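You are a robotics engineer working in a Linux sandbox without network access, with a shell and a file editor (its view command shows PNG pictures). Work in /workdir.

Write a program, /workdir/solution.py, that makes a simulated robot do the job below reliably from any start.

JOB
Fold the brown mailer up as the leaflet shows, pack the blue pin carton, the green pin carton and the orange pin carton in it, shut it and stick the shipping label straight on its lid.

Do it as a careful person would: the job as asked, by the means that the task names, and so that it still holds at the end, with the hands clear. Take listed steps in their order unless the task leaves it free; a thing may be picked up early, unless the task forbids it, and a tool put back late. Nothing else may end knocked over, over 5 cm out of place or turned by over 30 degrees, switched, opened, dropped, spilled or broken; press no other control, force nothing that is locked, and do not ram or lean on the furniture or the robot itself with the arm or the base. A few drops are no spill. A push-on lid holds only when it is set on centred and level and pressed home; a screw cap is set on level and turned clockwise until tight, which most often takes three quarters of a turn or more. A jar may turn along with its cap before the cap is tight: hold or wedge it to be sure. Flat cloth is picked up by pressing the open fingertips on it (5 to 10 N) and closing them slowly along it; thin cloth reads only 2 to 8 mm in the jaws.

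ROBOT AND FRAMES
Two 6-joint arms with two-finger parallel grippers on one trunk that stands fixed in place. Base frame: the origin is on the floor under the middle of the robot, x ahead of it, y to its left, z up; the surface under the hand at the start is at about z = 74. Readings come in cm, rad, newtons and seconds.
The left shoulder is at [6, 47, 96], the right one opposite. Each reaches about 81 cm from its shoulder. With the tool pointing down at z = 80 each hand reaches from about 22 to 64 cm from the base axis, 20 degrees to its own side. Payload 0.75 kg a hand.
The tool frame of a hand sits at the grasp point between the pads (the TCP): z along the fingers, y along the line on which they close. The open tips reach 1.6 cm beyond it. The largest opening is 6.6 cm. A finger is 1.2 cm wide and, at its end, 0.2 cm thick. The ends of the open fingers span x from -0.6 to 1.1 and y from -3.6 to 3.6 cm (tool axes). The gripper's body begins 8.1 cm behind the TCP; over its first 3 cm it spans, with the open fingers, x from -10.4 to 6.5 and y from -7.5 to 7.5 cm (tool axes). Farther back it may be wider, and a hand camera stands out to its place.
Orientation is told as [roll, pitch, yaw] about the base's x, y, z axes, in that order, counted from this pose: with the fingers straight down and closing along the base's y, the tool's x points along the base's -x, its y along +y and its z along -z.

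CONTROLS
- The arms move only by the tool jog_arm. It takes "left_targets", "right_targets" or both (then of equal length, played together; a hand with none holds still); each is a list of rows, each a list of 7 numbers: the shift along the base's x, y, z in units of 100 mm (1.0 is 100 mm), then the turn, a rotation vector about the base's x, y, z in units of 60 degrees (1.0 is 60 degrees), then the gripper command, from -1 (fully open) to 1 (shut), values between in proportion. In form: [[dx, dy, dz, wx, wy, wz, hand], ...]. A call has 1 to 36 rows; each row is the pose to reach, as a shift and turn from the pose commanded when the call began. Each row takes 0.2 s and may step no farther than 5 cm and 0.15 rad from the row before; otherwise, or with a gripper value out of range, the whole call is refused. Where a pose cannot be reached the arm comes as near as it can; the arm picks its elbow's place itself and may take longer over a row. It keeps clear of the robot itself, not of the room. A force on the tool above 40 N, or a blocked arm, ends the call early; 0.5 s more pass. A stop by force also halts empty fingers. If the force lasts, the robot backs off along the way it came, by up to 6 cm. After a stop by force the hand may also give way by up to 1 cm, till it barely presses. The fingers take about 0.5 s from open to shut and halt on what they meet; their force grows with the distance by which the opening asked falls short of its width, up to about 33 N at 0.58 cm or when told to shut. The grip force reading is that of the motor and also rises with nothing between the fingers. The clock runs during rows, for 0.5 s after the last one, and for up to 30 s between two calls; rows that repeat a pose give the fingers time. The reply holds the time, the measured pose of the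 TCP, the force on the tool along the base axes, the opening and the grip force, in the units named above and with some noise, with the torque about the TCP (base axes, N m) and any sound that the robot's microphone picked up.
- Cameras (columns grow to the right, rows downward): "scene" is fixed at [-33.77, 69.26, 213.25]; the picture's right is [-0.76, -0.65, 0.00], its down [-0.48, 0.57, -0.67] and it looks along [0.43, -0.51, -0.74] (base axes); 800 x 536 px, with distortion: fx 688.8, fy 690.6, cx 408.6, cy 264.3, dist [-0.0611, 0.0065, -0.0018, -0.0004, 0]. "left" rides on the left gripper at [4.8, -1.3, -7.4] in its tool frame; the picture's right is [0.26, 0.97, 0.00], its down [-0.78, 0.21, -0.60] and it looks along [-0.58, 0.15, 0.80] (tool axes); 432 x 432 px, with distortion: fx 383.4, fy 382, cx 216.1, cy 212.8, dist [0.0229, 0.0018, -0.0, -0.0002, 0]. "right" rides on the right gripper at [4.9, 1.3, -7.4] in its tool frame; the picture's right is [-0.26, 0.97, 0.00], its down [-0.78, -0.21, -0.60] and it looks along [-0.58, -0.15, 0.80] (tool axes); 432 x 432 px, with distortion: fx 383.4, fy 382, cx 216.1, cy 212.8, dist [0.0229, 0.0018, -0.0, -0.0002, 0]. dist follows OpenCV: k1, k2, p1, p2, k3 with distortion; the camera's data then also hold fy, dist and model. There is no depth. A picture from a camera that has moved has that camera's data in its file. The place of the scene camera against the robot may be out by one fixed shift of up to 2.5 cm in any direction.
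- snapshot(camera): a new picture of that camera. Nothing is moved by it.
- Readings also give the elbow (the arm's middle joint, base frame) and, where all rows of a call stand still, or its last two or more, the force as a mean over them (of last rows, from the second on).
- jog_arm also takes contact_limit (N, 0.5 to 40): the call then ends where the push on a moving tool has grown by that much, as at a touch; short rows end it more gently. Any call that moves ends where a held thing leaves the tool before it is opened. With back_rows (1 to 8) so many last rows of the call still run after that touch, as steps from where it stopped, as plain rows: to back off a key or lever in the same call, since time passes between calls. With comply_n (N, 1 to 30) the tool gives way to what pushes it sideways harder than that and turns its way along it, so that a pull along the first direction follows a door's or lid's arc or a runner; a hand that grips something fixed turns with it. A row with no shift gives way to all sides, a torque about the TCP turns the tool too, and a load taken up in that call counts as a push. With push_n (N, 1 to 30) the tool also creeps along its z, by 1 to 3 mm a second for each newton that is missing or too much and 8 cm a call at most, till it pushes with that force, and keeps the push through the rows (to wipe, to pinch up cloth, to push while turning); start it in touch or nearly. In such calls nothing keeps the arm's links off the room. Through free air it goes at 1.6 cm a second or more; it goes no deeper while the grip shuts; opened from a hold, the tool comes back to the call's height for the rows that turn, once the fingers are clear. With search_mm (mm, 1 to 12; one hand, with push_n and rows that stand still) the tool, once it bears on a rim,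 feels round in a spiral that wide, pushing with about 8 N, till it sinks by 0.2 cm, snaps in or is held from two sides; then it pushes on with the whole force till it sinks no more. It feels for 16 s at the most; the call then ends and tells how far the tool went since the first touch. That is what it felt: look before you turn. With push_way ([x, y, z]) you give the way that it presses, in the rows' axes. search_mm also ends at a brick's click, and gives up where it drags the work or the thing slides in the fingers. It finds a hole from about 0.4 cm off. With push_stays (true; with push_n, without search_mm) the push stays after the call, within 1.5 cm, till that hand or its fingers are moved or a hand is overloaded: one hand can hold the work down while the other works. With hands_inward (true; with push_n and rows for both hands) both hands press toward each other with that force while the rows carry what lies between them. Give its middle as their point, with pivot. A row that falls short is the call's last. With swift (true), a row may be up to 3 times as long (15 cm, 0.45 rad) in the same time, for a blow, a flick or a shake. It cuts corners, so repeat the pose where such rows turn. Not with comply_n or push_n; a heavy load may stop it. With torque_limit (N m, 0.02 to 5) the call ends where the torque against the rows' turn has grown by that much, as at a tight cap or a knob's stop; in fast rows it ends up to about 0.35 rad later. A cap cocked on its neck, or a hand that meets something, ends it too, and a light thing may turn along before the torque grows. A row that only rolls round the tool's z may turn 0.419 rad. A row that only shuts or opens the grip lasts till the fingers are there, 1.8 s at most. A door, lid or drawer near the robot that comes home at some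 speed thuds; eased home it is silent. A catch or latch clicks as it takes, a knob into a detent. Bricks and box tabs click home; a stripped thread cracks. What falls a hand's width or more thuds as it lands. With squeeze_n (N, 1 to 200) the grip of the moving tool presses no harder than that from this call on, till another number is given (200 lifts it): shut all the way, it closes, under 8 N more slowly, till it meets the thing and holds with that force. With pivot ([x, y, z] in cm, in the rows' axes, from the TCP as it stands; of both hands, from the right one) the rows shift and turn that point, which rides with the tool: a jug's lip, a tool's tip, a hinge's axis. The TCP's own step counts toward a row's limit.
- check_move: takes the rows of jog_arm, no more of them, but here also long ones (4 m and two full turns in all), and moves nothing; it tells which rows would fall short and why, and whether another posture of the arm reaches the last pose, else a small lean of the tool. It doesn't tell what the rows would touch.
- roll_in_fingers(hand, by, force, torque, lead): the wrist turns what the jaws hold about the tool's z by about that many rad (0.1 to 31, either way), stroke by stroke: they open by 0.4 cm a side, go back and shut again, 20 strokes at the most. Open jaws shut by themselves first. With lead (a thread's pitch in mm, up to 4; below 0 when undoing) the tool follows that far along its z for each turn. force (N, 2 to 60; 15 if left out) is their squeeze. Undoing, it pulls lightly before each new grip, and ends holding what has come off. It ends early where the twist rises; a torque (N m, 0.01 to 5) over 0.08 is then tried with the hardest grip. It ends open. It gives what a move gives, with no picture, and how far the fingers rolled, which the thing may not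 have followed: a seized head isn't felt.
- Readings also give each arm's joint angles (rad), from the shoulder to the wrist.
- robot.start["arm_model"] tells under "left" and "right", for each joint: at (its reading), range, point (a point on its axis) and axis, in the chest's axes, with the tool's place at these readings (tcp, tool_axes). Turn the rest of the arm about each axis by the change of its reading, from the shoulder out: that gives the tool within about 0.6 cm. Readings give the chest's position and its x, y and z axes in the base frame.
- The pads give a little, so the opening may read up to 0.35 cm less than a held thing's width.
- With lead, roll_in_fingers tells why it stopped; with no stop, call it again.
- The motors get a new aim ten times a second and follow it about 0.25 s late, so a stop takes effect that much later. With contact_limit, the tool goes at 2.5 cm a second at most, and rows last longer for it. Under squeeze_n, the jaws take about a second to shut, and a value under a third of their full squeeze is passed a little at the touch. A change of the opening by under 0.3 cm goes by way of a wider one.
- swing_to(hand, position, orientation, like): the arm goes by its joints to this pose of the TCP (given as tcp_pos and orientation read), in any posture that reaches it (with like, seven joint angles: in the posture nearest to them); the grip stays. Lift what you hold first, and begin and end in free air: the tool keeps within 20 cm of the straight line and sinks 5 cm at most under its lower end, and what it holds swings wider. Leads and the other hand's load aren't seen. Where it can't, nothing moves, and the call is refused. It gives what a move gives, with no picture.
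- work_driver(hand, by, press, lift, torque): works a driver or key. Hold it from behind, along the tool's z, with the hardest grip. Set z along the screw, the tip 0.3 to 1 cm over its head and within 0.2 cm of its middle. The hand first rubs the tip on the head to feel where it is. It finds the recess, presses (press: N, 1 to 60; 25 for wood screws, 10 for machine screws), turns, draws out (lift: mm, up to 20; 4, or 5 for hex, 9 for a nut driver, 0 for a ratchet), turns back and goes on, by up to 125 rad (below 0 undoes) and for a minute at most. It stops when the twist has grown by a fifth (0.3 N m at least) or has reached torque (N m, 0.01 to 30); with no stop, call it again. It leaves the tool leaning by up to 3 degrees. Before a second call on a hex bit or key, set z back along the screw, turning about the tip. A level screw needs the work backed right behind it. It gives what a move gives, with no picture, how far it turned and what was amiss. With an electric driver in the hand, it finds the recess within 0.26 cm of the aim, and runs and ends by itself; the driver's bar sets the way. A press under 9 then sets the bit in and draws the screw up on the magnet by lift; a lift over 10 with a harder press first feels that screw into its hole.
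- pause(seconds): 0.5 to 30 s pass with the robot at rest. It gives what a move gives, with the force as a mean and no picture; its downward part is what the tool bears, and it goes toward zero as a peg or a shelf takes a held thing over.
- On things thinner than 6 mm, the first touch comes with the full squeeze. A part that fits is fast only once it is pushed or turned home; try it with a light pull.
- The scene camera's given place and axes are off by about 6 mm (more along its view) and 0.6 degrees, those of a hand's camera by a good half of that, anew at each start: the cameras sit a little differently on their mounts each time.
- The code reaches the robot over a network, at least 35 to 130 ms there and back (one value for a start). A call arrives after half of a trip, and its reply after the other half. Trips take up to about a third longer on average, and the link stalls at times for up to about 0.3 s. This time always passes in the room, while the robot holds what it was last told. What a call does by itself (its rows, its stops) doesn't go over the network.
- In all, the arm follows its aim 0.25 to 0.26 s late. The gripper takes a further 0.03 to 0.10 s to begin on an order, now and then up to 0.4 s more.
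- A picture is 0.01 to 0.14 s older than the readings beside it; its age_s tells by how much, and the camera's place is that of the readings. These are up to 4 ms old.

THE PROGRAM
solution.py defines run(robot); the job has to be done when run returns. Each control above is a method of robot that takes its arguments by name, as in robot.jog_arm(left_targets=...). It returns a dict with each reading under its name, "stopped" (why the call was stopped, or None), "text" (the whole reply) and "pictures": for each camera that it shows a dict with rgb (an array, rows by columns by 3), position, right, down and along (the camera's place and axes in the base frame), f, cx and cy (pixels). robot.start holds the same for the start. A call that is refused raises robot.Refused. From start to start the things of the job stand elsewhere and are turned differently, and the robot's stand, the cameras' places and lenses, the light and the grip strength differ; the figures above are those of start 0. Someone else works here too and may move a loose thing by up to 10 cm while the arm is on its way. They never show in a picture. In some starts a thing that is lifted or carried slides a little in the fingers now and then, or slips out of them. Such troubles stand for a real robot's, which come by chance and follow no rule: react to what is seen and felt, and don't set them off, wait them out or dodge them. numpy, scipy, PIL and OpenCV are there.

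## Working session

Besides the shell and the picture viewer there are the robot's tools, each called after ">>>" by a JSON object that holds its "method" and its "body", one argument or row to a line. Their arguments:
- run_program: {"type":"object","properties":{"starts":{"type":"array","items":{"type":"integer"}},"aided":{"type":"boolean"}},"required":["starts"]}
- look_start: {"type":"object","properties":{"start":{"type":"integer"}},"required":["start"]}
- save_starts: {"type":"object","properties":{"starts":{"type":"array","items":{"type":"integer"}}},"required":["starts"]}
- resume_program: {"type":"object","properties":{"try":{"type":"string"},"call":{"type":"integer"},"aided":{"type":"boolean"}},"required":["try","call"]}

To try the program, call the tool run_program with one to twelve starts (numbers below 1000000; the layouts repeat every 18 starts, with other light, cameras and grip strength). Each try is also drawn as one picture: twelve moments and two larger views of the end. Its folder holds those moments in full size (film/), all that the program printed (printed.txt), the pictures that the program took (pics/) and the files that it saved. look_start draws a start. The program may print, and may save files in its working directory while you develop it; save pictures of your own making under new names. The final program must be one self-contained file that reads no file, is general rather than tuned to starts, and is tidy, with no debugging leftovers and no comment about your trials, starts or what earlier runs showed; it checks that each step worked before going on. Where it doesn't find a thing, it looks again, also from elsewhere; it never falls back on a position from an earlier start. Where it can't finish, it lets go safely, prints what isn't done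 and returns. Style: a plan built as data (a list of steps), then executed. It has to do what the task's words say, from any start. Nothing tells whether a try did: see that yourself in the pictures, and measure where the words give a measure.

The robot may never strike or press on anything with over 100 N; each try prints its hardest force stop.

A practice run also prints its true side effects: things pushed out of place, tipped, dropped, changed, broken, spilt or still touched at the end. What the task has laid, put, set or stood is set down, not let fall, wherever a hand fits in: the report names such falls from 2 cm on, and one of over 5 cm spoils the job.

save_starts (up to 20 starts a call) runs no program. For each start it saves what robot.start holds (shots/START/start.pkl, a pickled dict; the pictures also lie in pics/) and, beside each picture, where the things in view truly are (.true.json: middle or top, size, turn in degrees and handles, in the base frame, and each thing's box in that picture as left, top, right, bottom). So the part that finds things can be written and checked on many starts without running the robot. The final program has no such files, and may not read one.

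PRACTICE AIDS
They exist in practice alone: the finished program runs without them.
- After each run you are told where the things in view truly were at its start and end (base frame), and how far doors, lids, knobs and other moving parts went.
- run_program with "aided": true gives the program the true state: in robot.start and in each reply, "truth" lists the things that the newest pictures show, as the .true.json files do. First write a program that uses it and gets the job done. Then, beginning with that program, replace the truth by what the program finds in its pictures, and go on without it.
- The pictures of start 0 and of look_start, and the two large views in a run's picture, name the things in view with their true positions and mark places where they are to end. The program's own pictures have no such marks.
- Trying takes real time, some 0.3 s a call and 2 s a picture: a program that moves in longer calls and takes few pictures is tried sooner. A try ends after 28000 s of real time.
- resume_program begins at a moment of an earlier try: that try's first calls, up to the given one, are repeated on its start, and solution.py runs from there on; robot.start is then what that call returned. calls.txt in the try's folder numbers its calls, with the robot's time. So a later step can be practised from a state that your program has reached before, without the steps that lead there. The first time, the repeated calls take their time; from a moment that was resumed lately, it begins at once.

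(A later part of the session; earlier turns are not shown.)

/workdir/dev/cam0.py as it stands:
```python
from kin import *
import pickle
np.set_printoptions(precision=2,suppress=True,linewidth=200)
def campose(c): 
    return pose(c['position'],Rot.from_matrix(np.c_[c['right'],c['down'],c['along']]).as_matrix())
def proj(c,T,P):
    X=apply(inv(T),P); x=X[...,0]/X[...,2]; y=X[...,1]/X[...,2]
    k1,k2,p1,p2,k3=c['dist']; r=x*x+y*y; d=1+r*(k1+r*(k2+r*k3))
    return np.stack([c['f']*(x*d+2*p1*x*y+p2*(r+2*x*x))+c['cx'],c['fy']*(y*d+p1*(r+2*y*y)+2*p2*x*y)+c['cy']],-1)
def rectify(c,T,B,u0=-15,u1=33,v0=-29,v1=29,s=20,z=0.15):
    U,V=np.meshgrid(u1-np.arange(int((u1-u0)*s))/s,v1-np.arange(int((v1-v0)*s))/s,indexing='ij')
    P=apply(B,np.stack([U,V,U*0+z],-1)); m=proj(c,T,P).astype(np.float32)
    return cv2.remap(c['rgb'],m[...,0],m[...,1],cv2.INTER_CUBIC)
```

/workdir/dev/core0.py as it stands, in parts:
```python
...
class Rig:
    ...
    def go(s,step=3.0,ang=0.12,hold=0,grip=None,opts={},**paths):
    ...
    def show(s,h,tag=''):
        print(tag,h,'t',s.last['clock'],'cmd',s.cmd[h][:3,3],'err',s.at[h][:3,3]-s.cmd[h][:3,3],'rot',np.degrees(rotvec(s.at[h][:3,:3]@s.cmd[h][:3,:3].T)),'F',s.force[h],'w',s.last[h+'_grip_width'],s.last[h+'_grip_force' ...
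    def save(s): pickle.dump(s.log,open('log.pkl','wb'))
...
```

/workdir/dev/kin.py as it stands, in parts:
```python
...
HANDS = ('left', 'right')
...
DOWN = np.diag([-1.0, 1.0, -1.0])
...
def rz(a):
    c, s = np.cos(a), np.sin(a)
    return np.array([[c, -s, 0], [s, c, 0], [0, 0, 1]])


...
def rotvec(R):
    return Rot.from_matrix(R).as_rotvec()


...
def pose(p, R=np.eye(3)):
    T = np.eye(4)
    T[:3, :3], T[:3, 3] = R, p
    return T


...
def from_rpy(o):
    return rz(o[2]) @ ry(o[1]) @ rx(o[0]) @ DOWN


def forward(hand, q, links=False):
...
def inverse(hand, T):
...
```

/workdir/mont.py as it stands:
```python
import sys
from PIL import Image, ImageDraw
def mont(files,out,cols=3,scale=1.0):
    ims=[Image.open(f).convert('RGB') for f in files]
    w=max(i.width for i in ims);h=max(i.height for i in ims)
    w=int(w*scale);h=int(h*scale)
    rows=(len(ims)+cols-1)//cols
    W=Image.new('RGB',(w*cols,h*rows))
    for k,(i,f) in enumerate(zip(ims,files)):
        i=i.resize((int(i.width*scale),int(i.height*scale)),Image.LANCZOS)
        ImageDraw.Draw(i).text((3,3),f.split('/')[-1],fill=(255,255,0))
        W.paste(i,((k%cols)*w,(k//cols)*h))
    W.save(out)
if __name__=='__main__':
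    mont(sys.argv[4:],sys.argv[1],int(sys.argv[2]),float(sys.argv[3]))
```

View /workdir/pics/a.png

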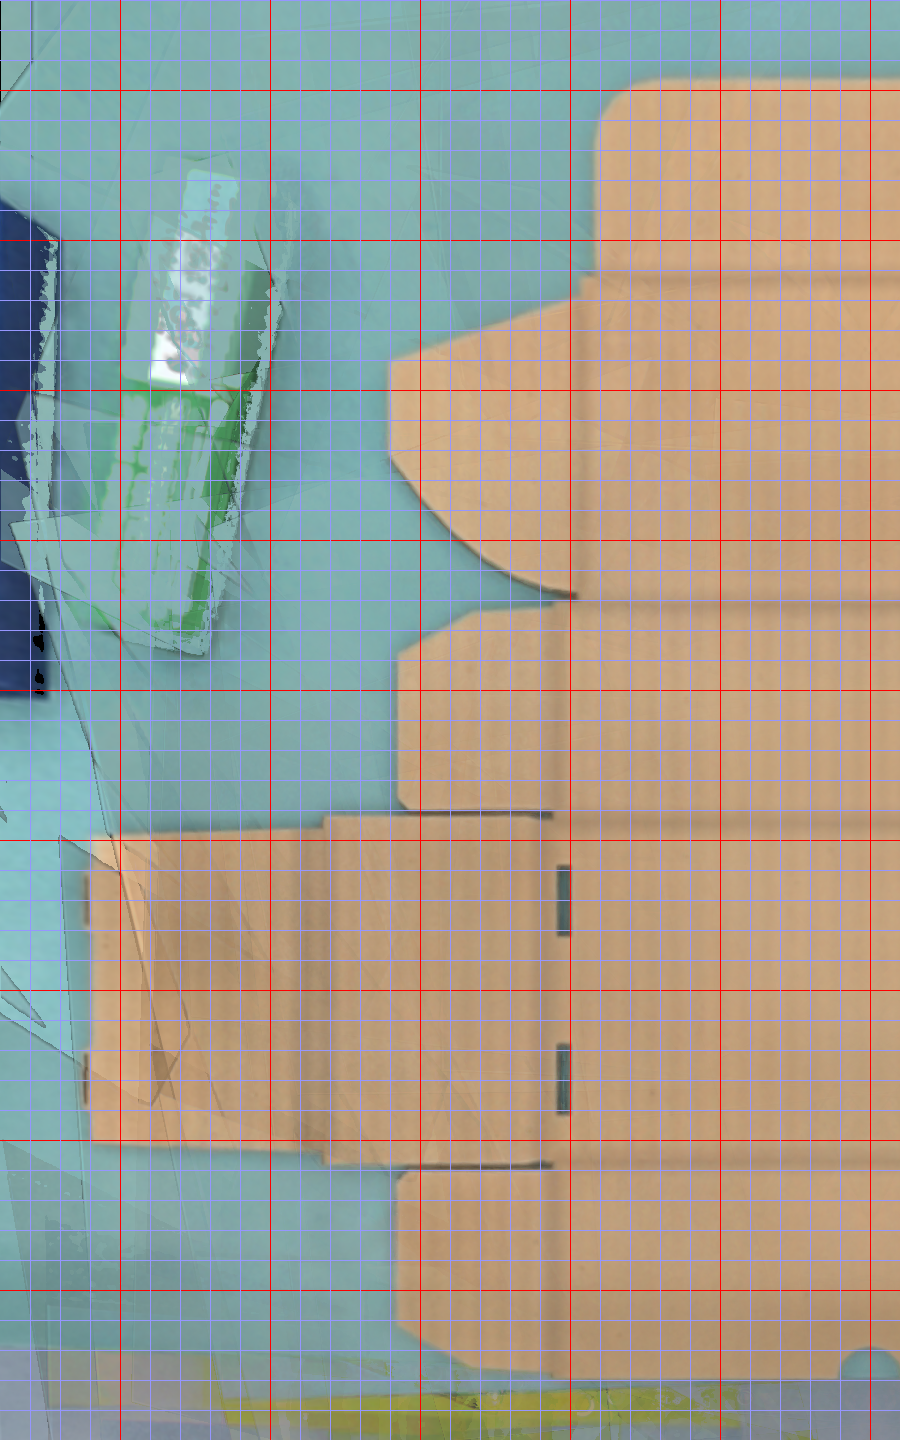

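```bash
cd /workdir/dev; cat > e2.py <<'E'
def run(robot):
    g=Rig(robot)
    try: body(g)
    finally: g.save()
def body(g):
    for P in ([35,18,96],[30,36,105]):
        g.go(left=pose(P,DOWN),right=pose(np.array(P)*[1,-1,1],DOWN),hold=3)
        q0={h:inverse(h,g.cmd[h]) for h in HANDS}
        for j in range(6):
            for d in (2,4,6,4,2,0,-2,-4,-6,-4,-2,0):
                dq=np.zeros(6); dq[j]=np.radians(d)*(0.5 if j==0 else 1)
                g.go(step=0.5,hold=1,**{h:forward(h,q0[h]+dq) for h in HANDS})
E
cat kin.py core0.py e2.py > ../solution.py
```

```text
(no output)
```

>>> {"method": "run_program", "body": {
  "starts": [7,3]
}}

```text
start 7: the program ran to its end; ended at 182 s after 146 calls; force stops 0; side effects: none; picture: runs/004_start7/film.png
truly, at the start (base frame, cm): brown mailer middle [34.5, -1.0, 74.1], turned -88.0 degrees; blue pin carton middle [51.0, 28.6, 74.8], turned -180.0 degrees; brown mailer inside top [34.9, -1.0, 74.3], turned -88.0 degrees; green pin carton middle [52.8, 21.8, 74.8], turned -9.0 degrees; orange pin carton middle [55.2, 35.8, 74.8], turned -17.0 degrees; shipping label middle [43.1, -52.7, 81.5], turned -108.0 degrees; brown mailer right outer wall middle [35.1, -15.5, 74.1], turned to -0.0 degrees (shut 90.0, open 0.0); brown mailer left inner wall middle [33.7, 21.4, 74.1], turned to 0.0 degrees (shut 90.0, open 0.0); brown mailer right front ear middle [25.8, -14.4, 74.1], turned to -0.0 degrees (shut 90.0, open 0.0); brown mailer left wall top middle [33.8, 17.5, 74.1], turned to 0.0 degrees (shut 90.0, open 0.0); brown mailer right wall top middle [35.2, -19.5, 74.1], turned to 0.0 degrees (shut 90.0, open 0.0); brown mailer front wall middle [25.2, -1.4, 74.1], turned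 to -0.0 degrees (shut 90.0, open 0.0); brown mailer right back ear middle [44.2, -13.7, 74.1], turned to 0.0 degrees (shut 90.0, open 0.0); brown mailer left outer wall middle [34.0, 13.5, 74.1], turned to -0.0 degrees (shut 90.0, open 0.0); brown mailer back wall middle [43.8, -0.7, 74.1], turned to -0.0 degrees (shut 90.0, open 0.0); brown mailer left back ear middle [43.2, 12.3, 74.1], turned to 0.0 degrees (shut 90.0, open 0.0)
truly, at the end (base frame, cm): brown mailer middle [34.5, -1.0, 74.1], turned -88.0 degrees; blue pin carton middle [51.0, 28.6, 74.8], turned -180.0 degrees; brown mailer inside top [34.9, -1.0, 74.3], turned -88.0 degrees; green pin carton middle [52.8, 21.8, 74.8], turned -9.0 degrees; orange pin carton middle [55.2, 35.8, 74.8], turned -17.0 degrees; shipping label middle [43.1, -52.7, 81.5], turned -108.0 degrees; brown mailer right inner wall middle [35.4, -23.4, 74.1], turned to 0.0 degrees (shut 90.0, open 0.0); brown mailer left inner wall middle [33.7, 21.4, 74.1], turned to 0.0 degrees (shut 90.0, open 0.0); brown mailer right wall top middle [35.2, -19.5, 74.1], turned to 0.0 degrees (shut 90.0, open 0.0); brown mailer left wall top middle [33.8, 17.5, 74.1], turned to 0.0 degrees (shut 90.0, open 0.0); label feeder middle [45.6, -53.5, 77.7], turned -108.0 degrees; brown mailer right outer wall middle [35.1, -15.5, 74.1], turned to -0.0 degrees (shut 90.0, open 0.0); brown mailer right front ear middle [25.8, -14.4, 74.1], turned to -0.0 degrees (shut 90.0, open 0.0); brown mailer left outer wall middle [34.0, 13.5, 74.1], turned to -0.0 degrees (shut 90.0, open 0.0); brown mailer left front ear middle [24.9, 11.7, 74.1], turned to -0.0 degrees (shut 90.0, open 0.0); brown mailer right back ear middle [44.2, -13.7, 74.1], turned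 to 0.0 degrees (shut 90.0, open 0.0)
truly, parts that move: brown mailer right outer wall turns from 90 (shut) to 0 (open) degrees: -0 at the start, -0 to -0 on the way, -0 at the end; brown mailer left inner wall turns from 90 (shut) to 0 (open) degrees: 0 at the start, 0 to 0 on the way, 0 at the end; brown mailer right front ear turns from 90 (shut) to 0 (open) degrees: -0 at the start, -0 to -0 on the way, -0 at the end; brown mailer left wall top turns from 90 (shut) to 0 (open) degrees: 0 at the start, 0 to 0 on the way, 0 at the end; brown mailer right wall top turns from 90 (shut) to 0 (open) degrees: 0 at the start, 0 to 0 on the way, 0 at the end; brown mailer front wall turns from 90 (shut) to 0 (open) degrees: -0 at the start, -0 to -0 on the way, -0 at the end; brown mailer right back ear turns from 90 (shut) to 0 (open) degrees: 0 at the start, 0 to 0 on the way, 0 at the end; brown mailer left outer wall turns from 90 (shut) to 0 (open) degrees: -0 at the start, -0 to -0 on the way, -0 at the end

start 3: the program ran to its end; ended at 188 s after 146 calls; force stops 0; side effects: none; picture: runs/004_start3/film.png
truly, at the start (base frame, cm): brown mailer middle [29.8, -5.0, 74.1], turned -62.0 degrees; blue pin carton middle [35.8, 21.3, 74.8], turned -7.0 degrees; brown mailer inside top [30.1, -4.8, 74.3], turned -62.0 degrees; green pin carton middle [31.9, 30.0, 74.8], turned 7.0 degrees; orange pin carton middle [43.4, 36.1, 74.8], turned 177.0 degrees; shipping label middle [51.3, -38.6, 81.5], turned -57.0 degrees; brown mailer left lid wing middle [40.0, 14.7, 74.1], turned to -0.0 degrees (shut 90.0, open 0.0); brown mailer front wall middle [21.6, -9.4, 74.1], turned to -0.0 degrees (shut 90.0, open 0.0); brown mailer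 left back ear middle [31.6, 10.8, 74.1], turned to 0.0 degrees (shut 90.0, open 0.0); brown mailer back wall middle [38.0, -0.5, 74.1], turned to -0.0 degrees (shut 90.0, open 0.0); brown mailer right outer wall middle [36.7, -17.7, 74.1], turned to 0.0 degrees (shut 90.0, open 0.0); brown mailer left outer wall middle [22.9, 7.8, 74.1], turned to -0.0 degrees (shut 90.0, open 0.0); brown mailer right front ear middle [27.9, -20.8, 74.1], turned to -0.0 degrees (shut 90.0, open 0.0); brown mailer left front ear middle [15.5, 2.1, 74.1], turned to -0.0 degrees (shut 90.0, open 0.0); brown mailer left wall top middle [21.0, 11.3, 74.1], turned to 0.0 degrees (shut 90.0, open 0.0); brown mailer left inner wall middle [19.1, 14.7, 74.1], turned to 0.0 degrees (shut 90.0, open 0.0)
truly, at the end (base frame, cm): brown mailer middle [29.8, -5.0, 74.1], turned -62.0 degrees; blue pin carton middle [35.8, 21.3, 74.8], turned -7.0 degrees; brown mailer inside top [30.1, -4.8, 74.3], turned -62.0 degrees; green pin carton middle [31.9, 30.0, 74.8], turned 7.0 degrees; orange pin carton middle [43.4, 36.1, 74.8], turned 177.0 degrees; shipping label middle [51.3, -38.6, 81.5], turned -57.0 degrees; brown mailer right front ear middle [27.9, -20.8, 74.1], turned to -0.0 degrees (shut 90.0, open 0.0); brown mailer right inner wall middle [40.5, -24.7, 74.1], turned to 0.0 degrees (shut 90.0, open 0.0); brown mailer right wall top middle [38.6, -21.2, 74.1], turned to 0.0 degrees (shut 90.0, open 0.0); label feeder middle [53.5, -37.2, 77.7], turned -57.0 degrees; brown mailer right outer wall middle [36.7, -17.7, 74.1], turned to 0.0 degrees (shut 90.0, open 0.0); brown mailer left lid wing middle [40.0, 14.7, 74.1], turned to -0.0 degrees (shut 90.0, open 0.0); brown mailer left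 inner wall middle [19.1, 14.7, 74.1], turned to 0.0 degrees (shut 90.0, open 0.0); brown mailer left back ear middle [31.6, 10.8, 74.1], turned to 0.0 degrees (shut 90.0, open 0.0); brown mailer left wall top middle [21.0, 11.3, 74.1], turned to 0.0 degrees (shut 90.0, open 0.0); brown mailer front wall middle [21.6, -9.4, 74.1], turned to -0.0 degrees (shut 90.0, open 0.0)
truly, parts that move: brown mailer left lid wing turns from 90 (shut) to 0 (open) degrees: -0 at the start, -0 to -0 on the way, -0 at the end; brown mailer front wall turns from 90 (shut) to 0 (open) degrees: -0 at the start, -0 to -0 on the way, -0 at the end; brown mailer left back ear turns from 90 (shut) to 0 (open) degrees: 0 at the start, 0 to 0 on the way, 0 at the end; brown mailer back wall turns from 90 (shut) to 0 (open) degrees: -0 at the start, -0 to -0 on the way, -0 at the end; brown mailer right outer wall turns from 90 (shut) to 0 (open) degrees: 0 at the start, 0 to 0 on the way, 0 at the end; brown mailer left outer wall turns from 90 (shut) to 0 (open) degrees: -0 at the start, -0 to -0 on the way, -0 at the end; brown mailer right front ear turns from 90 (shut) to 0 (open) degrees: -0 at the start, -0 to -0 on the way, -0 at the end; brown mailer left front ear turns from 90 (shut) to 0 (open) degrees: -0 at the start, -0 to -0 on the way, -0 at the end
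```

```bash
cd /workdir/dev; python3 - <<'E'
from cam0 import *
np.set_printoptions(precision=2,suppress=True,linewidth=220)
def jac(h,q):
    T=forward(h,q); J=np.zeros((6,6))
    for j in range(6):
        d=np.zeros(6);d[j]=1e-5;U=forward(h,q+d); J[:3,j]=(U[:3,3]-T[:3,3])/1e-3; J[3:,j]=rotvec(U[:3,:3]@T[:3,:3].T)/1e-5
    return J
for run in ('004_start7','004_start3'):
  log=pickle.load(open(f'/workdir/runs/{run}/log.pkl','rb'))[1:]
  for h in HANDS:
    E=[];Tq=[]
    for k,c,r in log:
        qc=inverse(h,c[h]); q=inverse(h,pose(r[h+'_tcp_pos'],from_rpy(r[h+'_orientation'])))
        E.append(np.degrees(qc-q)); Tq.append(jac(h,q).T@np.r_[r[h+'_ft_force'],r[h+'_ft_torque']])
    E=np.array(E);Tq=np.array(Tq)
    print(run,h,'Kp',[np.round(np.polyfit(np.radians(E[:,j]),-Tq[:,j],1),2) for j in range(6)])
    for b in (0,1):
        e=E[b*73+1:b*73+73].reshape(6,12,6); t=Tq[b*73+1:b*73+73].reshape(6,12,6)
        up=[1,2,10,11];dn=[4,5,6,7,8]
        print('  dead',np.array([(e[j,up,j].mean()-e[j,dn,j].mean())/2 for j in range(6)]),'mid',np.array([(e[j,up,j].mean()+e[j,dn,j].mean())/2 for j in range(6)]),'fric',np.array([(t[j,up,j].mean()-t[j,dn,j].mean())/2 for j in range(6)]),np.array([(t[j,up,j].mean()+t[j,dn,j].mean())/2 for j in range(6)]))
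    if run=='004_start7' and h=='right':
        e=E[1:73].reshape(6,12,6)
        for j in range(6): print(e[j,:,j])
        print(e[1].T)
E
```

```text
004_start7 left Kp [array([11.99,  0.01]), array([24.02, -0.01]), array([30.86, -0.01]), array([1.6 , 0.01]), array([9.28, 0.06]), array([ 2.86, -0.  ])]
  dead [0.26 0.62 0.37 0.19 0.01 0.36] mid [-0.06  0.   -0.28  0.09  0.09 -0.09] fric [-0.11 -0.22 -1.15 -0.08  0.1  -0.04] [-0.01  0.11  0.23  0.01  0.03  0.01]
  dead [0.42 0.47 0.35 0.2  0.06 0.22] mid [ 0.09 -0.01  0.37 -0.41 -0.51  0.16] fric [-0.14 -0.25 -1.19 -0.08 -0.03 -0.04] [ 0.01  0.06  0.15 -0.05  0.03 -0.  ]
004_start7 right Kp [array([ 2.69, -0.02]), array([22.88, -0.1 ]), array([18.89, -0.01]), array([5.01, 0.02]), array([7.9 , 0.15]), array([ 1.69, -0.  ])]
  dead [0.28 0.75 0.38 0.26 0.1  0.37] mid [ 0.    0.25 -0.13 -0.17 -0.35  0.08] fric [-0.13 -0.51 -1.04 -0.02  0.02 -0.05] [ 0.01  0.21  0.22  0.04 -0.03 -0.  ]
  dead [0.41 0.34 0.51 0.17 0.18 0.32] mid [ 0.48  0.33  0.85 -0.71 -0.87  0.29] fric [-0.01 -0.08 -0.91 -0.01  0.02 -0.04] [ 0.02 -0.02  0.3  -0.01 -0.15  0.01]
[ 0.34  0.31  0.19 -0.19 -0.3  -0.22 -0.27 -0.32 -0.26  0.42  0.36  0.25]
[ 0.69  1.04  1.18 -0.45 -0.24 -0.52 -0.49 -0.66 -0.6   0.75  0.77  0.99]
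[ 0.08  0.12 -0.05 -0.72 -0.53 -0.6  -0.31 -0.59 -0.53  0.34  0.22  0.7 ]
[-0.05  0.14  0.3  -0.28 -0.43 -0.13 -0.45 -0.73 -0.42 -0.27 -0.15  0.04]
[-0.17 -0.56 -0.02 -0.59 -0.64 -0.49 -0.07 -0.47 -0.59  0.06  0.03 -0.44]
[ 0.54  0.36  0.43 -0.54 -0.28 -0.4  -0.36 -0.03 -0.36  0.49  0.42  0.57]
[[ 0.26  0.28  0.27  0.21  0.21  0.22  0.22  0.16  0.15  0.11  0.12  0.17]
 [ 0.69  1.04  1.18 -0.45 -0.24 -0.52 -0.49 -0.66 -0.6   0.75  0.77  0.99]
 [-0.33 -0.43 -0.32 -0.36 -0.32 -0.35 -0.31  0.06  0.1   0.03  0.11  0.04]
 [-0.12 -0.29 -0.22 -0.13 -0.3  -0.17 -0.29 -0.25 -0.29 -0.19 -0.21 -0.21]
 [-0.34  0.02  0.24 -0.18 -0.15 -0.27 -0.35 -0.65 -0.44 -0.21 -0.09 -0.1 ]
 [ 0.08  0.13  0.04  0.07  0.04  0.04  0.13  0.08  0.03 -0.1  -0.03 -0.06]]
004_start3 left Kp [array([14.07, -0.01]), array([22.73, -0.02]), array([36.8 ,  0.11]), array([4.49, 0.03]), array([4.18, 0.09]), array([ 2.15, -0.  ])]
  dead [0.4  0.72 0.37 0.19 0.15 0.32] mid [ 0.07  0.06 -0.32  0.09  0.31  0.  ] fric [-0.14 -0.33 -1.06 -0.08 -0.05 -0.04] [ 0.06  0.19  0.37 -0.03 -0.27 -0.01]
  dead [0.3  0.42 0.51 0.16 0.1  0.35] mid [ 0.31  0.31  0.31 -0.4  -0.4   0.19] fric [-0.09 -0.14 -0.88 -0.04  0.06 -0.03] [-0.04  0.05  0.22  0.04 -0.1  -0.01]
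004_start3 right Kp [array([ 7.44, -0.06]), array([17.55, -0.12]), array([11. ,  0.1]), array([-1.12, -0.01]), array([10.77,  0.19]), array([ 2.66, -0.02])]
  dead [0.25 0.72 0.38 0.17 0.13 0.35] mid [ 0.11  0.35 -0.48 -0.37 -0.13  0.21] fric [-0.02 -0.4  -1.08  0.   -0.05 -0.05] [ 0.01  0.11  0.16  0.01 -0.04  0.01]
  dead [0.28 0.41 0.41 0.11 0.13 0.37] mid [ 0.69  0.33  0.71 -0.75 -0.95  0.61] fric [-0.13 -0.2  -0.92 -0.1  -0.   -0.06] [-0.06  0.06  0.18 -0.05  0.02  0.01]
```

```bash
cd /workdir/dev; cat >> core0.py <<'E'
import builtins
_out=open('out.txt','w')
def print(*a,**k): builtins.print(*a,file=_out,flush=True)
TIP=np.array([0.25,0,1.6])
def tip(p,R,off=TIP): return pose(np.asarray(p,float)-R@off,R)
SHORT={'front wall':'F','back wall':'B','lid':'Lid','tuck flap':'T'}
for _s in('left','right'):
    for _n,_k in(('outer wall','o'),('wall top','t'),('inner wall','i'),('front ear','fe'),('back ear','be'),('lid wing','w')): SHORT[_s+' '+_n]=_s[0].upper()+_k
def truth(g):
    return {t['name']:t for t in g.last.get('truth',[])}
def state(g,tag=''):
    t=truth(g); m=t.get('brown mailer')
    print('  S',tag,m and (m['centre'],m['yaw']+90,m['tilt']),' '.join(f"{k}={t['brown mailer '+n]['now']:.0f}" for n,k in SHORT.items() if 'brown mailer '+n in t))
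def boxpose(g):
    m=truth(g)['brown mailer']; return pose([m['centre'][0],m['centre'][1],74.0],rz(np.radians(m['yaw']+90)))
def run(robot):
    g=Rig(robot)
    try: body(g)
    finally: g.save()
E
cat > e3.py <<'E'
def body(g):
    g.go(left=pose([34,38,95],DOWN),right=pose([36,-36,95],DOWN),grip={'right':1,'left':1})
    for h,P in (('right',[45,-28,74]),('left',[34,4,74.3])):
        P=np.array(P)
        g.go(**{h:tip(P+[0,0,10],DOWN)}); g.go(**{h:tip(P+[0,0,1.5],DOWN)},step=1); g.show(h)
        for d in (-1,-.5,0,0.5,1,1.5,2,3,4,5,6):
            g.go(**{h:tip(P-[0,0,d],DOWN)},step=0.5,hold=2); g.show(h,f'd={d} z={g.at[h][2,3]-1.6:.2f}')
            if g.force[h][2]>20: break
        if h=='right':
          for x,y in ((1,0),(2,0),(3,0),(0,0),(0,1),(0,2),(0,3),(0,0)):
            g.go(**{h:tip(P+[x,y,-d],DOWN)},step=0.5,hold=2); g.show(h,f'x={x,y}')
        else:
          for x,y in ((1,0),(2,0),(3,0),(4,0),(0,0),(0,1),(0,2),(0,3),(0,0)):
            g.go(**{h:tip(P+[x,y,-d],DOWN)},step=0.5,hold=2); g.show(h,f'x={x,y}'); state(g)
        g.go(**{h:tip(P+[0,0,10],DOWN)},step=1)
E
cat kin.py core0.py e3.py > ../solution.py
```

```text
(no output)
```

>>> {"method": "run_program", "body": {
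  "starts": [7],
  "aided": true
}}

```text
start 7: the program ran to its end; ended at 62 s after 37 calls; force stops 4, the hardest at 46 N; side effects: none; picture: runs/005_start7/film.png
truly, at the start (base frame, cm): brown mailer middle [34.5, -1.0, 74.1], turned -88.0 degrees; blue pin carton middle [51.0, 28.6, 74.8], turned -180.0 degrees; brown mailer inside top [34.9, -1.0, 74.3], turned -88.0 degrees; green pin carton middle [52.8, 21.8, 74.8], turned -9.0 degrees; orange pin carton middle [55.2, 35.8, 74.8], turned -17.0 degrees; shipping label middle [43.1, -52.7, 81.5], turned -108.0 degrees; brown mailer right outer wall middle [35.1, -15.5, 74.1], turned to -0.0 degrees (shut 90.0, open 0.0); brown mailer left inner wall middle [33.7, 21.4, 74.1], turned to 0.0 degrees (shut 90.0, open 0.0); brown mailer right front ear middle [25.8, -14.4, 74.1], turned to -0.0 degrees (shut 90.0, open 0.0); brown mailer left wall top middle [33.8, 17.5, 74.1], turned to 0.0 degrees (shut 90.0, open 0.0); brown mailer right wall top middle [35.2, -19.5, 74.1], turned to 0.0 degrees (shut 90.0, open 0.0); brown mailer front wall middle [25.2, -1.4, 74.1], turned to -0.0 degrees (shut 90.0, open 0.0); brown mailer right back ear middle [44.2, -13.7, 74.1], turned to 0.0 degrees (shut 90.0, open 0.0); brown mailer left outer wall middle [34.0, 13.5, 74.1], turned to -0.0 degrees (shut 90.0, open 0.0); brown mailer back wall middle [43.8, -0.7, 74.1], turned to -0.0 degrees (shut 90.0, open 0.0); brown mailer left back ear middle [43.2, 12.3, 74.1], turned to 0.0 degrees (shut 90.0, open 0.0)
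truly, at the end (base frame, cm): brown mailer middle [35.4, -1.2, 74.1], turned -89.0 degrees; blue pin carton middle [51.0, 28.6, 74.8], turned -180.0 degrees; brown mailer inside top [35.8, -1.2, 74.3], turned -89.0 degrees; green pin carton middle [52.8, 21.8, 74.8], turned -9.0 degrees; orange pin carton middle [55.2, 35.8, 74.8], turned -17.0 degrees; shipping label middle [43.1, -52.7, 81.5], turned -108.0 degrees; brown mailer left outer wall middle [35.0, 13.2, 74.2], turned to 0.1 degrees (shut 90.0, open 0.0); brown mailer front wall middle [26.1, -1.5, 74.2], turned to 0.2 degrees (shut 90.0, open 0.0); brown mailer left front ear middle [25.9, 11.5, 74.2], turned to 0.0 degrees (shut 90.0, open 0.0); brown mailer right inner wall middle [36.0, -23.6, 74.2], turned to -0.0 degrees (shut 90.0, open 0.0); brown mailer back wall middle [44.7, -1.0, 74.2], turned to 0.0 degrees (shut 90.0, open 0.0); brown mailer left back ear middle [44.2, 12.0, 74.2], turned to 0.0 degrees (shut 90.0, open 0.0); brown mailer left wall top middle [34.9, 17.2, 74.2], turned to -0.1 degrees (shut 90.0, open 0.0); brown mailer right wall top middle [35.9, -19.7, 74.2], turned to -0.1 degrees (shut 90.0, open 0.0); brown mailer right back ear middle [44.9, -14.0, 74.2], turned to 0.3 degrees (shut 90.0, open 0.0); brown mailer right outer wall middle [35.8, -15.7, 74.2], turned to 0.1 degrees (shut 90.0, open 0.0)
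truly, parts that move: brown mailer right outer wall turns from 90 (shut) to 0 (open) degrees: -0 at the start, -0 to 0.1 on the way, 0.1 at the end; brown mailer left inner wall turns from 90 (shut) to 0 (open) degrees: 0 at the start, 0 to 0 on the way, -0 at the end; brown mailer right front ear turns from 90 (shut) to 0 (open) degrees: -0 at the start, -0 to -0 on the way, -0 at the end; brown mailer left wall top turns from 90 (shut) to 0 (open) degrees: 0 at the start, -0.1 to 0 on the way, -0.1 at the end; brown mailer right wall top turns from 90 (shut) to 0 (open) degrees: 0 at the start, -0.1 to 0 on the way, -0.1 at the end; brown mailer front wall turns from 90 (shut) to 0 (open) degrees: -0 at the start, -0 to 0.2 on the way, 0.2 at the end; brown mailer right back ear turns from 90 (shut) to 0 (open) degrees: 0 at the start, 0 to 0.3 on the way, 0.3 at the end; brown mailer left outer wall turns from 90 (shut) to 0 (open) degrees: -0 at the start, -0 to 0.2 on the way, 0.1 at the end
```

```bash
cd /workdir; cat $(ls -d runs/* | tail -1)/out.txt | cut -c1-170
```

```text
 right t 6.9 cmd [ 45.25 -28.    77.1 ] err [ 0.09 -0.11  0.68] rot [ 0.8  -0.52 -0.23] F [1.7 0.1 1.3] w 0.0 14.3
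d=-1 z=75.69 right t 8.1 cmd [ 45.25 -28.    76.6 ] err [ 0.05 -0.15  0.69] rot [ 0.8  -0.52 -0.23] F [ 1.1 -0.2  1.6] w 0.0 13.8
d=-0.5 z=75.19 right t 9.3 cmd [ 45.25 -28.    76.1 ] err [-0.06 -0.18  0.69] rot [ 0.8  -0.52 -0.23] F [0.4 0.3 1.3] w 0.0 14.4
d=0 z=74.76 right t 10.6 cmd [ 45.25 -28.    75.6 ] err [-0.06 -0.21  0.76] rot [ 0.8  -0.52 -0.23] F [-0.4  0.6  1.7] w 0.0 13.6
d=0.5 z=74.25 right t 11.8 cmd [ 45.25 -28.    75.1 ] err [-0.08 -0.19  0.75] rot [ 0.8  -0.4  -0.23] F [1.1 0.1 1.3] w 0.0 13.9
d=1 z=73.95 right t 13.0 cmd [ 45.25 -28.    74.6 ] err [-0.08 -0.19  0.95] rot [ 0.8  -0.52 -0.28] F [-0.8 -1.4  8.1] w 0.0 13.6
d=1.5 z=73.94 right t 14.2 cmd [ 45.25 -28.    74.1 ] err [-0.07 -0.2   1.44] rot [ 0.8  -0.63 -0.28] F [-3.9 -2.3 17.7] w 0.0 14.0
d=2 z=73.93 right t 15.4 cmd [ 45.25 -28.    73.6 ] err [-0.06 -0.21  1.93] rot [ 0.8  -0.63 -0.28] F [-9.9 -7.3 26.9] w 0.0 15.1
   ! 16.7 ['stops so far: 1, the hardest at 40 N', 'stopped in row 4 (right hand): the force on the tool passed its limit at 40 N (the readings are from after the stop); 
x=(1, 0) right t 16.7 cmd [ 45.35 -27.8   75.59] err [0. 0. 0.] rot [0. 0. 0.] F [ 1.4  1.8 -0.7] w 0.0 0.0
   ! 18.5 ['stops so far: 2, the hardest at 44 N', 'stopped in row 6 (right hand): the force on the tool passed its limit at 44 N (the readings are from after the stop); 
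x=(2, 0) right t 18.5 cmd [ 45.46 -27.91  75.56] err [0. 0. 0.] rot [0. 0. 0.] F [-0.2 -0.1  4.7] w 0.15 1.1
   ! 20.1 ['stops so far: 3, the hardest at 46 N', 'stopped in row 6 (right hand): the force on the tool passed its limit at 46 N (the readings are from after the stop); 
x=(3, 0) right t 20.1 cmd [ 45.69 -27.6   75.59] err [0. 0. 0.] rot [0. 0. 0.] F [1.9 1.4 0.1] w 0.0 0.0
   ! 22.2 ['stops so far: 3, the hardest at 46 N']
x=(0, 0) right t 22.2 cmd [ 45.25 -28.    73.6 ] err [0.39 0.34 1.94] rot [ 0.52 -0.69  0.  ] F [-8.1 -2.5 30.9] w 0.08 1.7
   ! 23.6 ['stops so far: 3, the hardest at 46 N']
x=(0, 1) right t 23.6 cmd [ 45.25 -27.    73.6 ] err [ 0.4  -0.63  1.94] rot [ 0.17 -0.8  -0.51] F [-13.9  -8.   28.7] w 0.15 3.4
   ! 25.0 ['stops so far: 3, the hardest at 46 N']
x=(0, 2) right t 25.0 cmd [ 45.25 -26.    73.6 ] err [ 0.45 -1.57  1.94] rot [-0.52 -0.17 -1.09] F [-17.4 -13.8  32.7] w 0.29 5.1
   ! 26.1 ['stops so far: 4, the hardest at 46 N', 'stopped in row 3 (right hand): the force on the tool passed its limit at 40 N (the readings are from after the stop); 
x=(0, 3) right t 26.1 cmd [ 45.66 -27.53  75.56] err [0. 0. 0.] rot [0. 0. 0.] F [1.3 1.8 5. ] w 0.29 0.5
   ! 28.1 ['stops so far: 4, the hardest at 46 N']
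x=(0, 0) right t 28.1 cmd [ 45.25 -28.    73.6 ] err [0.45 0.44 1.94] rot [ 0.8  -0.8   0.12] F [-9.1 -3.8 28.2] w 0.0 15.7
   ! 31.1 ['stops so far: 4, the hardest at 46 N']
   ! 34.1 ['stops so far: 4, the hardest at 46 N']
   ! 36.6 ['stops so far: 4, the hardest at 46 N']
 left t 36.6 cmd [34.25  4.   77.4 ] err [0.08 0.02 0.09] rot [-0.23 -0.11 -0.23] F [1.1 0.  1.2] w 0.0 14.2
   ! 37.8 ['stops so far: 4, the hardest at 46 N']
d=-1 z=75.32 left t 37.8 cmd [34.25  4.   76.9 ] err [0.02 0.04 0.02] rot [-0.11 -0.11 -0.23] F [-0.2 -0.4  1.5] w 0.0 14.9
   ! 39.0 ['stops so far: 4, the hardest at 46 N']
d=-0.5 z=74.62 left t 39.0 cmd [34.25  4.   76.4 ] err [-0.01  0.13 -0.18] rot [ 0.23  0.11 -0.23] F [-1.   1.4  2.3] w 0.0 14.3
   ! 40.2 ['stops so far: 4, the hardest at 46 N']
d=0 z=74.30 left t 40.2 cmd [34.25  4.   75.9 ] err [0.01 0.11 0.  ] rot [ 0.23  0.11 -0.23] F [-1.3  2.6  6.3] w 0.0 13.8
   ! 41.5 ['stops so far: 4, the hardest at 46 N']
d=0.5 z=74.29 left t 41.5 cmd [34.25  4.   75.4 ] err [0.05 0.06 0.49] rot [-0.   -0.11 -0.17] F [-2.   2.9 13.2] w 0.0 13.8
   ! 42.7 ['stops so far: 4, the hardest at 46 N']
d=1 z=74.28 left t 42.7 cmd [34.25  4.   74.9 ] err [0.1  0.   0.98] rot [-0.17 -0.17 -0.17] F [-4.9  5.7 15.8] w 0.0 14.1
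   ! 43.9 ['stops so far: 4, the hardest at 46 N']
d=1.5 z=74.29 left t 43.9 cmd [34.25  4.   74.4 ] err [ 0.16 -0.09  1.49] rot [-0.52 -0.4  -0.23] F [-4.9  8.2 20.8] w 0.0 14.3
   ! 45.4 ['stops so far: 4, the hardest at 46 N']
x=(1, 0) left t 45.4 cmd [35.25  4.   74.4 ] err [-0.51 -0.53  1.47] rot [-0.8  -0.4  -0.69] F [-7.8 10.4 22.1] w 0.0 14.3
  S  ([35.0, -1.7, 74.1], 2.0, 0) F=0 B=0 Lo=0 Lt=-0 Li=-0 Lfe=0 Lbe=0 Rt=-0 Ri=-0 Rbe=0
   ! 46.8 ['stops so far: 4, the hardest at 46 N']
x=(2, 0) left t 46.8 cmd [36.25  4.   74.4 ] err [-1.03 -0.93  1.48] rot [-0.98 -0.39 -1.09] F [-8.5  8.4 21.3] w 0.0 14.2
  S  ([35.4, -2.1, 74.1], 2.0, 0) F=0 B=0 Lo=0 Lt=-0 Li=-0 Lfe=0 Lbe=0 Rt=-0 Ri=-0 Rbe=0
   ! 48.2 ['stops so far: 4, the hardest at 46 N']
x=(3, 0) left t 48.2 cmd [37.25  4.   74.4 ] err [-1.36 -1.32  1.48] rot [-1.09 -0.27 -1.49] F [-9.1  7.5 20. ] w 0.0 14.5
  S  ([36.1, -2.5, 74.1], 2.0, 0) F=0 B=0 Lo=0 Lt=-0 Li=-0 Lfe=0 Lbe=0 Rt=-0 Ri=-0 Rbe=0
   ! 49.6 ['stops so far: 4, the hardest at 46 N']
x=(4, 0) left t 49.6 cmd [38.25  4.   74.4 ] err [-1.57 -1.57  1.48] rot [-1.32 -0.15 -1.72] F [-9.   5.7 17.9] w 0.0 14.4
  S  ([36.8, -2.7, 74.1], 1.0, 0) F=0 B=0 Lo=0 Lt=-0 Lfe=0 Lbe=0 Ro=0 Rt=-0 Ri=-0 Rbe=0
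   ! 52.3 ['stops so far: 4, the hardest at 46 N']
x=(0, 0) left t 52.3 cmd [34.25  4.   74.4 ] err [ 1.65 -0.51  1.5 ] rot [-2.28 -1.84  0.54] F [ 6.9 -5.8 12.2] w 0.0 14.4
  S  ([36.2, -1.9, 74.1], 1.0, 0) F=0 B=0 Lo=0 Lt=-0 Li=-0 Lfe=0 Lbe=0 Rt=-0 Ri=0 Rbe=0
   ! 53.7 ['stops so far: 4, the hardest at 46 N']
x=(0, 1) left t 53.7 cmd [34.25  5.   74.4 ] err [ 1.18 -0.93  1.51] rot [-2.45 -1.9   0.47] F [ 6.6 -8.2 12.6] w 0.0 13.5
  S  ([35.7, -1.4, 74.1], 1.0, 0) F=0 B=0 Lo=0 Lt=-0 Li=-0 Lfe=0 Lbe=0 Rt=-0 Ri=0 Rbe=0
   ! 55.1 ['stops so far: 4, the hardest at 46 N']
x=(0, 2) left t 55.1 cmd [34.25  6.   74.4 ] err [ 0.69 -1.27  1.51] rot [-2.41 -1.78 -0.04] F [ 4.9 -8.3 12.3] w 0.0 14.1
  S  ([35.3, -0.9, 74.1], 1.0, 0) F=0 B=0 Lo=0 Lt=-0 Li=-0 Lfe=0 Lbe=0 Rt=-0 Ri=0 Rbe=0
   ! 56.6 ['stops so far: 4, the hardest at 46 N']
x=(0, 3) left t 56.6 cmd [34.25  7.   74.4 ] err [ 0.37 -1.68  1.53] rot [-2.7  -1.77 -0.44] F [ 4.8 -9.  12.9] w 0.0 13.9
  S  ([35.1, -0.4, 74.1], 1.0, 0) F=0 B=0 Lo=0 Lt=-0 Li=-0 Lfe=0 Lbe=0 Rt=-0 Ri=0 Rbe=0
   ! 58.8 ['stops so far: 4, the hardest at 46 N']
x=(0, 0) left t 58.8 cmd [34.25  4.   74.4 ] err [0.86 0.3  1.49] rot [-0.57 -0.57  0.28] F [-4.8 11.6 21.1] w 0.0 14.3
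  S  ([35.5, -1.3, 74.1], 1.0, 0) F=0 B=0 Lo=0 Lt=-0 Li=-0 Lfe=0 Lbe=0 Rt=-0 Ri=-0 Rbe=0
   ! 61.8 ['stops so far: 4, the hardest at 46 N']
```

```bash
cd /workdir/dev; cat >> cam0.py <<'E'
def jac(h,q):
    T=forward(h,q); J=np.zeros((6,6))
    for j in range(6):
        d=np.zeros(6);d[j]=1e-5;U=forward(h,q+d); J[:3,j]=(U[:3,3]-T[:3,3])/1e-3; J[3:,j]=rotvec(U[:3,:3]@T[:3,:3].T)/1e-5
    return J
E
python3 - <<'E'
from cam0 import *
log=pickle.load(open(f'/workdir/runs/005_start7/log.pkl','rb'))[1:]
for i,(k,c,r) in enumerate(log):
    h='right' if r['clock']<33 else 'left'
    if r['stopped']: print(r['stopped'],[l for l in r['text'].split('\n') if 'stopped' in l]); continue
    qc=inverse(h,c[h]); q=inverse(h,pose(r[h+'_tcp_pos'],from_rpy(r[h+'_orientation'])))
    if 5<i<11 or 22<i<37: print(h[0],np.degrees(qc-q),-jac(h,q).T@np.r_[r[h+'_ft_force'],r[h+'_ft_torque']],r[h+'_ft_torque'])
E
```

```text
r [ 0.43  1.53 -1.12 -0.79  0.29  0.77] [ 0.17  0.71  0.64  0.06  0.15 -0.  ] [-0.04, 0.05, 0.0]
r [ 0.41  1.85 -1.24 -0.73  0.21  0.65] [ 0.4   3.08  1.    0.09 -0.41 -0.  ] [-0.04, 0.17, 0.0]
r [ 0.4   2.56 -1.38 -0.66 -0.26  0.6 ] [ 0.19  6.44  1.56 -0.01 -1.17 -0.02] [-0.09, 0.32, -0.02]
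r [ 0.42  3.23 -1.44 -0.66 -0.88  0.61] [ 1.    8.77  0.25  0.23 -2.77 -0.01] [-0.1, 0.45, 0.0]
stopped in row 4 (right hand): the force on the tool passed its limit at 40 N (the readings are from after the stop); the commanded pose is now the measured one ['stopped in row 4 (right hand): the force on the tool passed its limit at 40 N (the readings are from after the stop); the commanded pose is now the measured one']
stopped in row 6 (right hand): the force on the tool passed its limit at 44 N (the readings are from after the stop); the commanded pose is now the measured one ['stopped in row 6 (right hand): the force on the tool passed its limit at 44 N (the readings are from after the stop); the commanded pose is now the measured one']
stopped in row 6 (right hand): the force on the tool passed its limit at 46 N (the readings are from after the stop); the commanded pose is now the measured one ['stopped in row 6 (right hand): the force on the tool passed its limit at 46 N (the readings are from after the stop); the commanded pose is now the measured one']
stopped in row 3 (right hand): the force on the tool passed its limit at 40 N (the readings are from after the stop); the commanded pose is now the measured one ['stopped in row 3 (right hand): the force on the tool passed its limit at 40 N (the readings are from after the stop); the commanded pose is now the measured one']
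l [ 0.06 -0.    0.01  0.04 -0.26  0.27] [ 0.19  2.58  0.48  0.02 -0.65 -0.01] [0.04, 0.07, 0.01]
l [ 0.05  0.63 -0.17  0.11 -0.39  0.16] [-0.13  5.88  1.87 -0.   -0.9   0.09] [0.14, 0.15, -0.09]
l [ 0.07  1.16 -0.14  0.06 -0.78  0.22] [-0.58  6.39  1.07 -0.17 -1.73  0.09] [0.17, 0.2, -0.09]
l [ 0.07  1.82 -0.32  0.06 -0.84  0.27] [ 0.16  8.49  1.54  0.   -2.19  0.06] [0.21, 0.28, -0.06]
l [-0.75  1.94 -0.66 -0.14 -0.39  0.02] [-0.39  8.77  0.93 -0.27 -2.67 -0.02] [0.04, 0.2, 0.02]
l [-1.41  1.98 -0.75 -0.27 -0.2  -0.18] [-1.29  8.75  1.31 -0.52 -2.4   0.01] [0.04, 0.18, -0.01]
l [-1.86  1.77 -0.36 -0.47 -0.36 -0.14] [-1.82  8.27  1.24 -0.7  -2.33  0.03] [0.04, 0.2, -0.03]
l [-2.09  1.71 -0.29 -0.74 -0.26 -0.01] [-2.25  7.6   1.36 -0.88 -2.   -0.01] [0.01, 0.18, 0.01]
l [1.1  1.11 1.08 0.3  0.73 0.4 ] [ 1.29  8.11  6.26  0.34  1.77 -0.02] [0.03, 0.1, 0.02]
l [ 0.43  1.12  1.13  0.24  0.85 -0.18] [ 0.45  8.64  7.09  0.07  2.21 -0.03] [-0.02, 0.07, 0.03]
l [-0.21  1.1   1.24  0.14  0.65 -0.25] [-0.29  8.24  6.73 -0.15  2.05 -0.04] [-0.03, 0.03, 0.04]
l [-0.72  1.05  1.43 -0.11  0.75 -0.21] [-0.54  8.56  7.09 -0.27  2.17 -0.04] [-0.05, 0.06, 0.04]
l [ 0.92  1.79 -0.26  0.19 -0.73  0.53] [ 1.25  8.33  0.86  0.39 -2.5   0.08] [0.03, 0.14, -0.08]
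l [ 0.22 -1.66 -0.58  0.16  0.06  0.46] [-0.28 -1.41 -0.81 -0.06  0.01  0.03] [-0.03, -0.05, -0.03]
```

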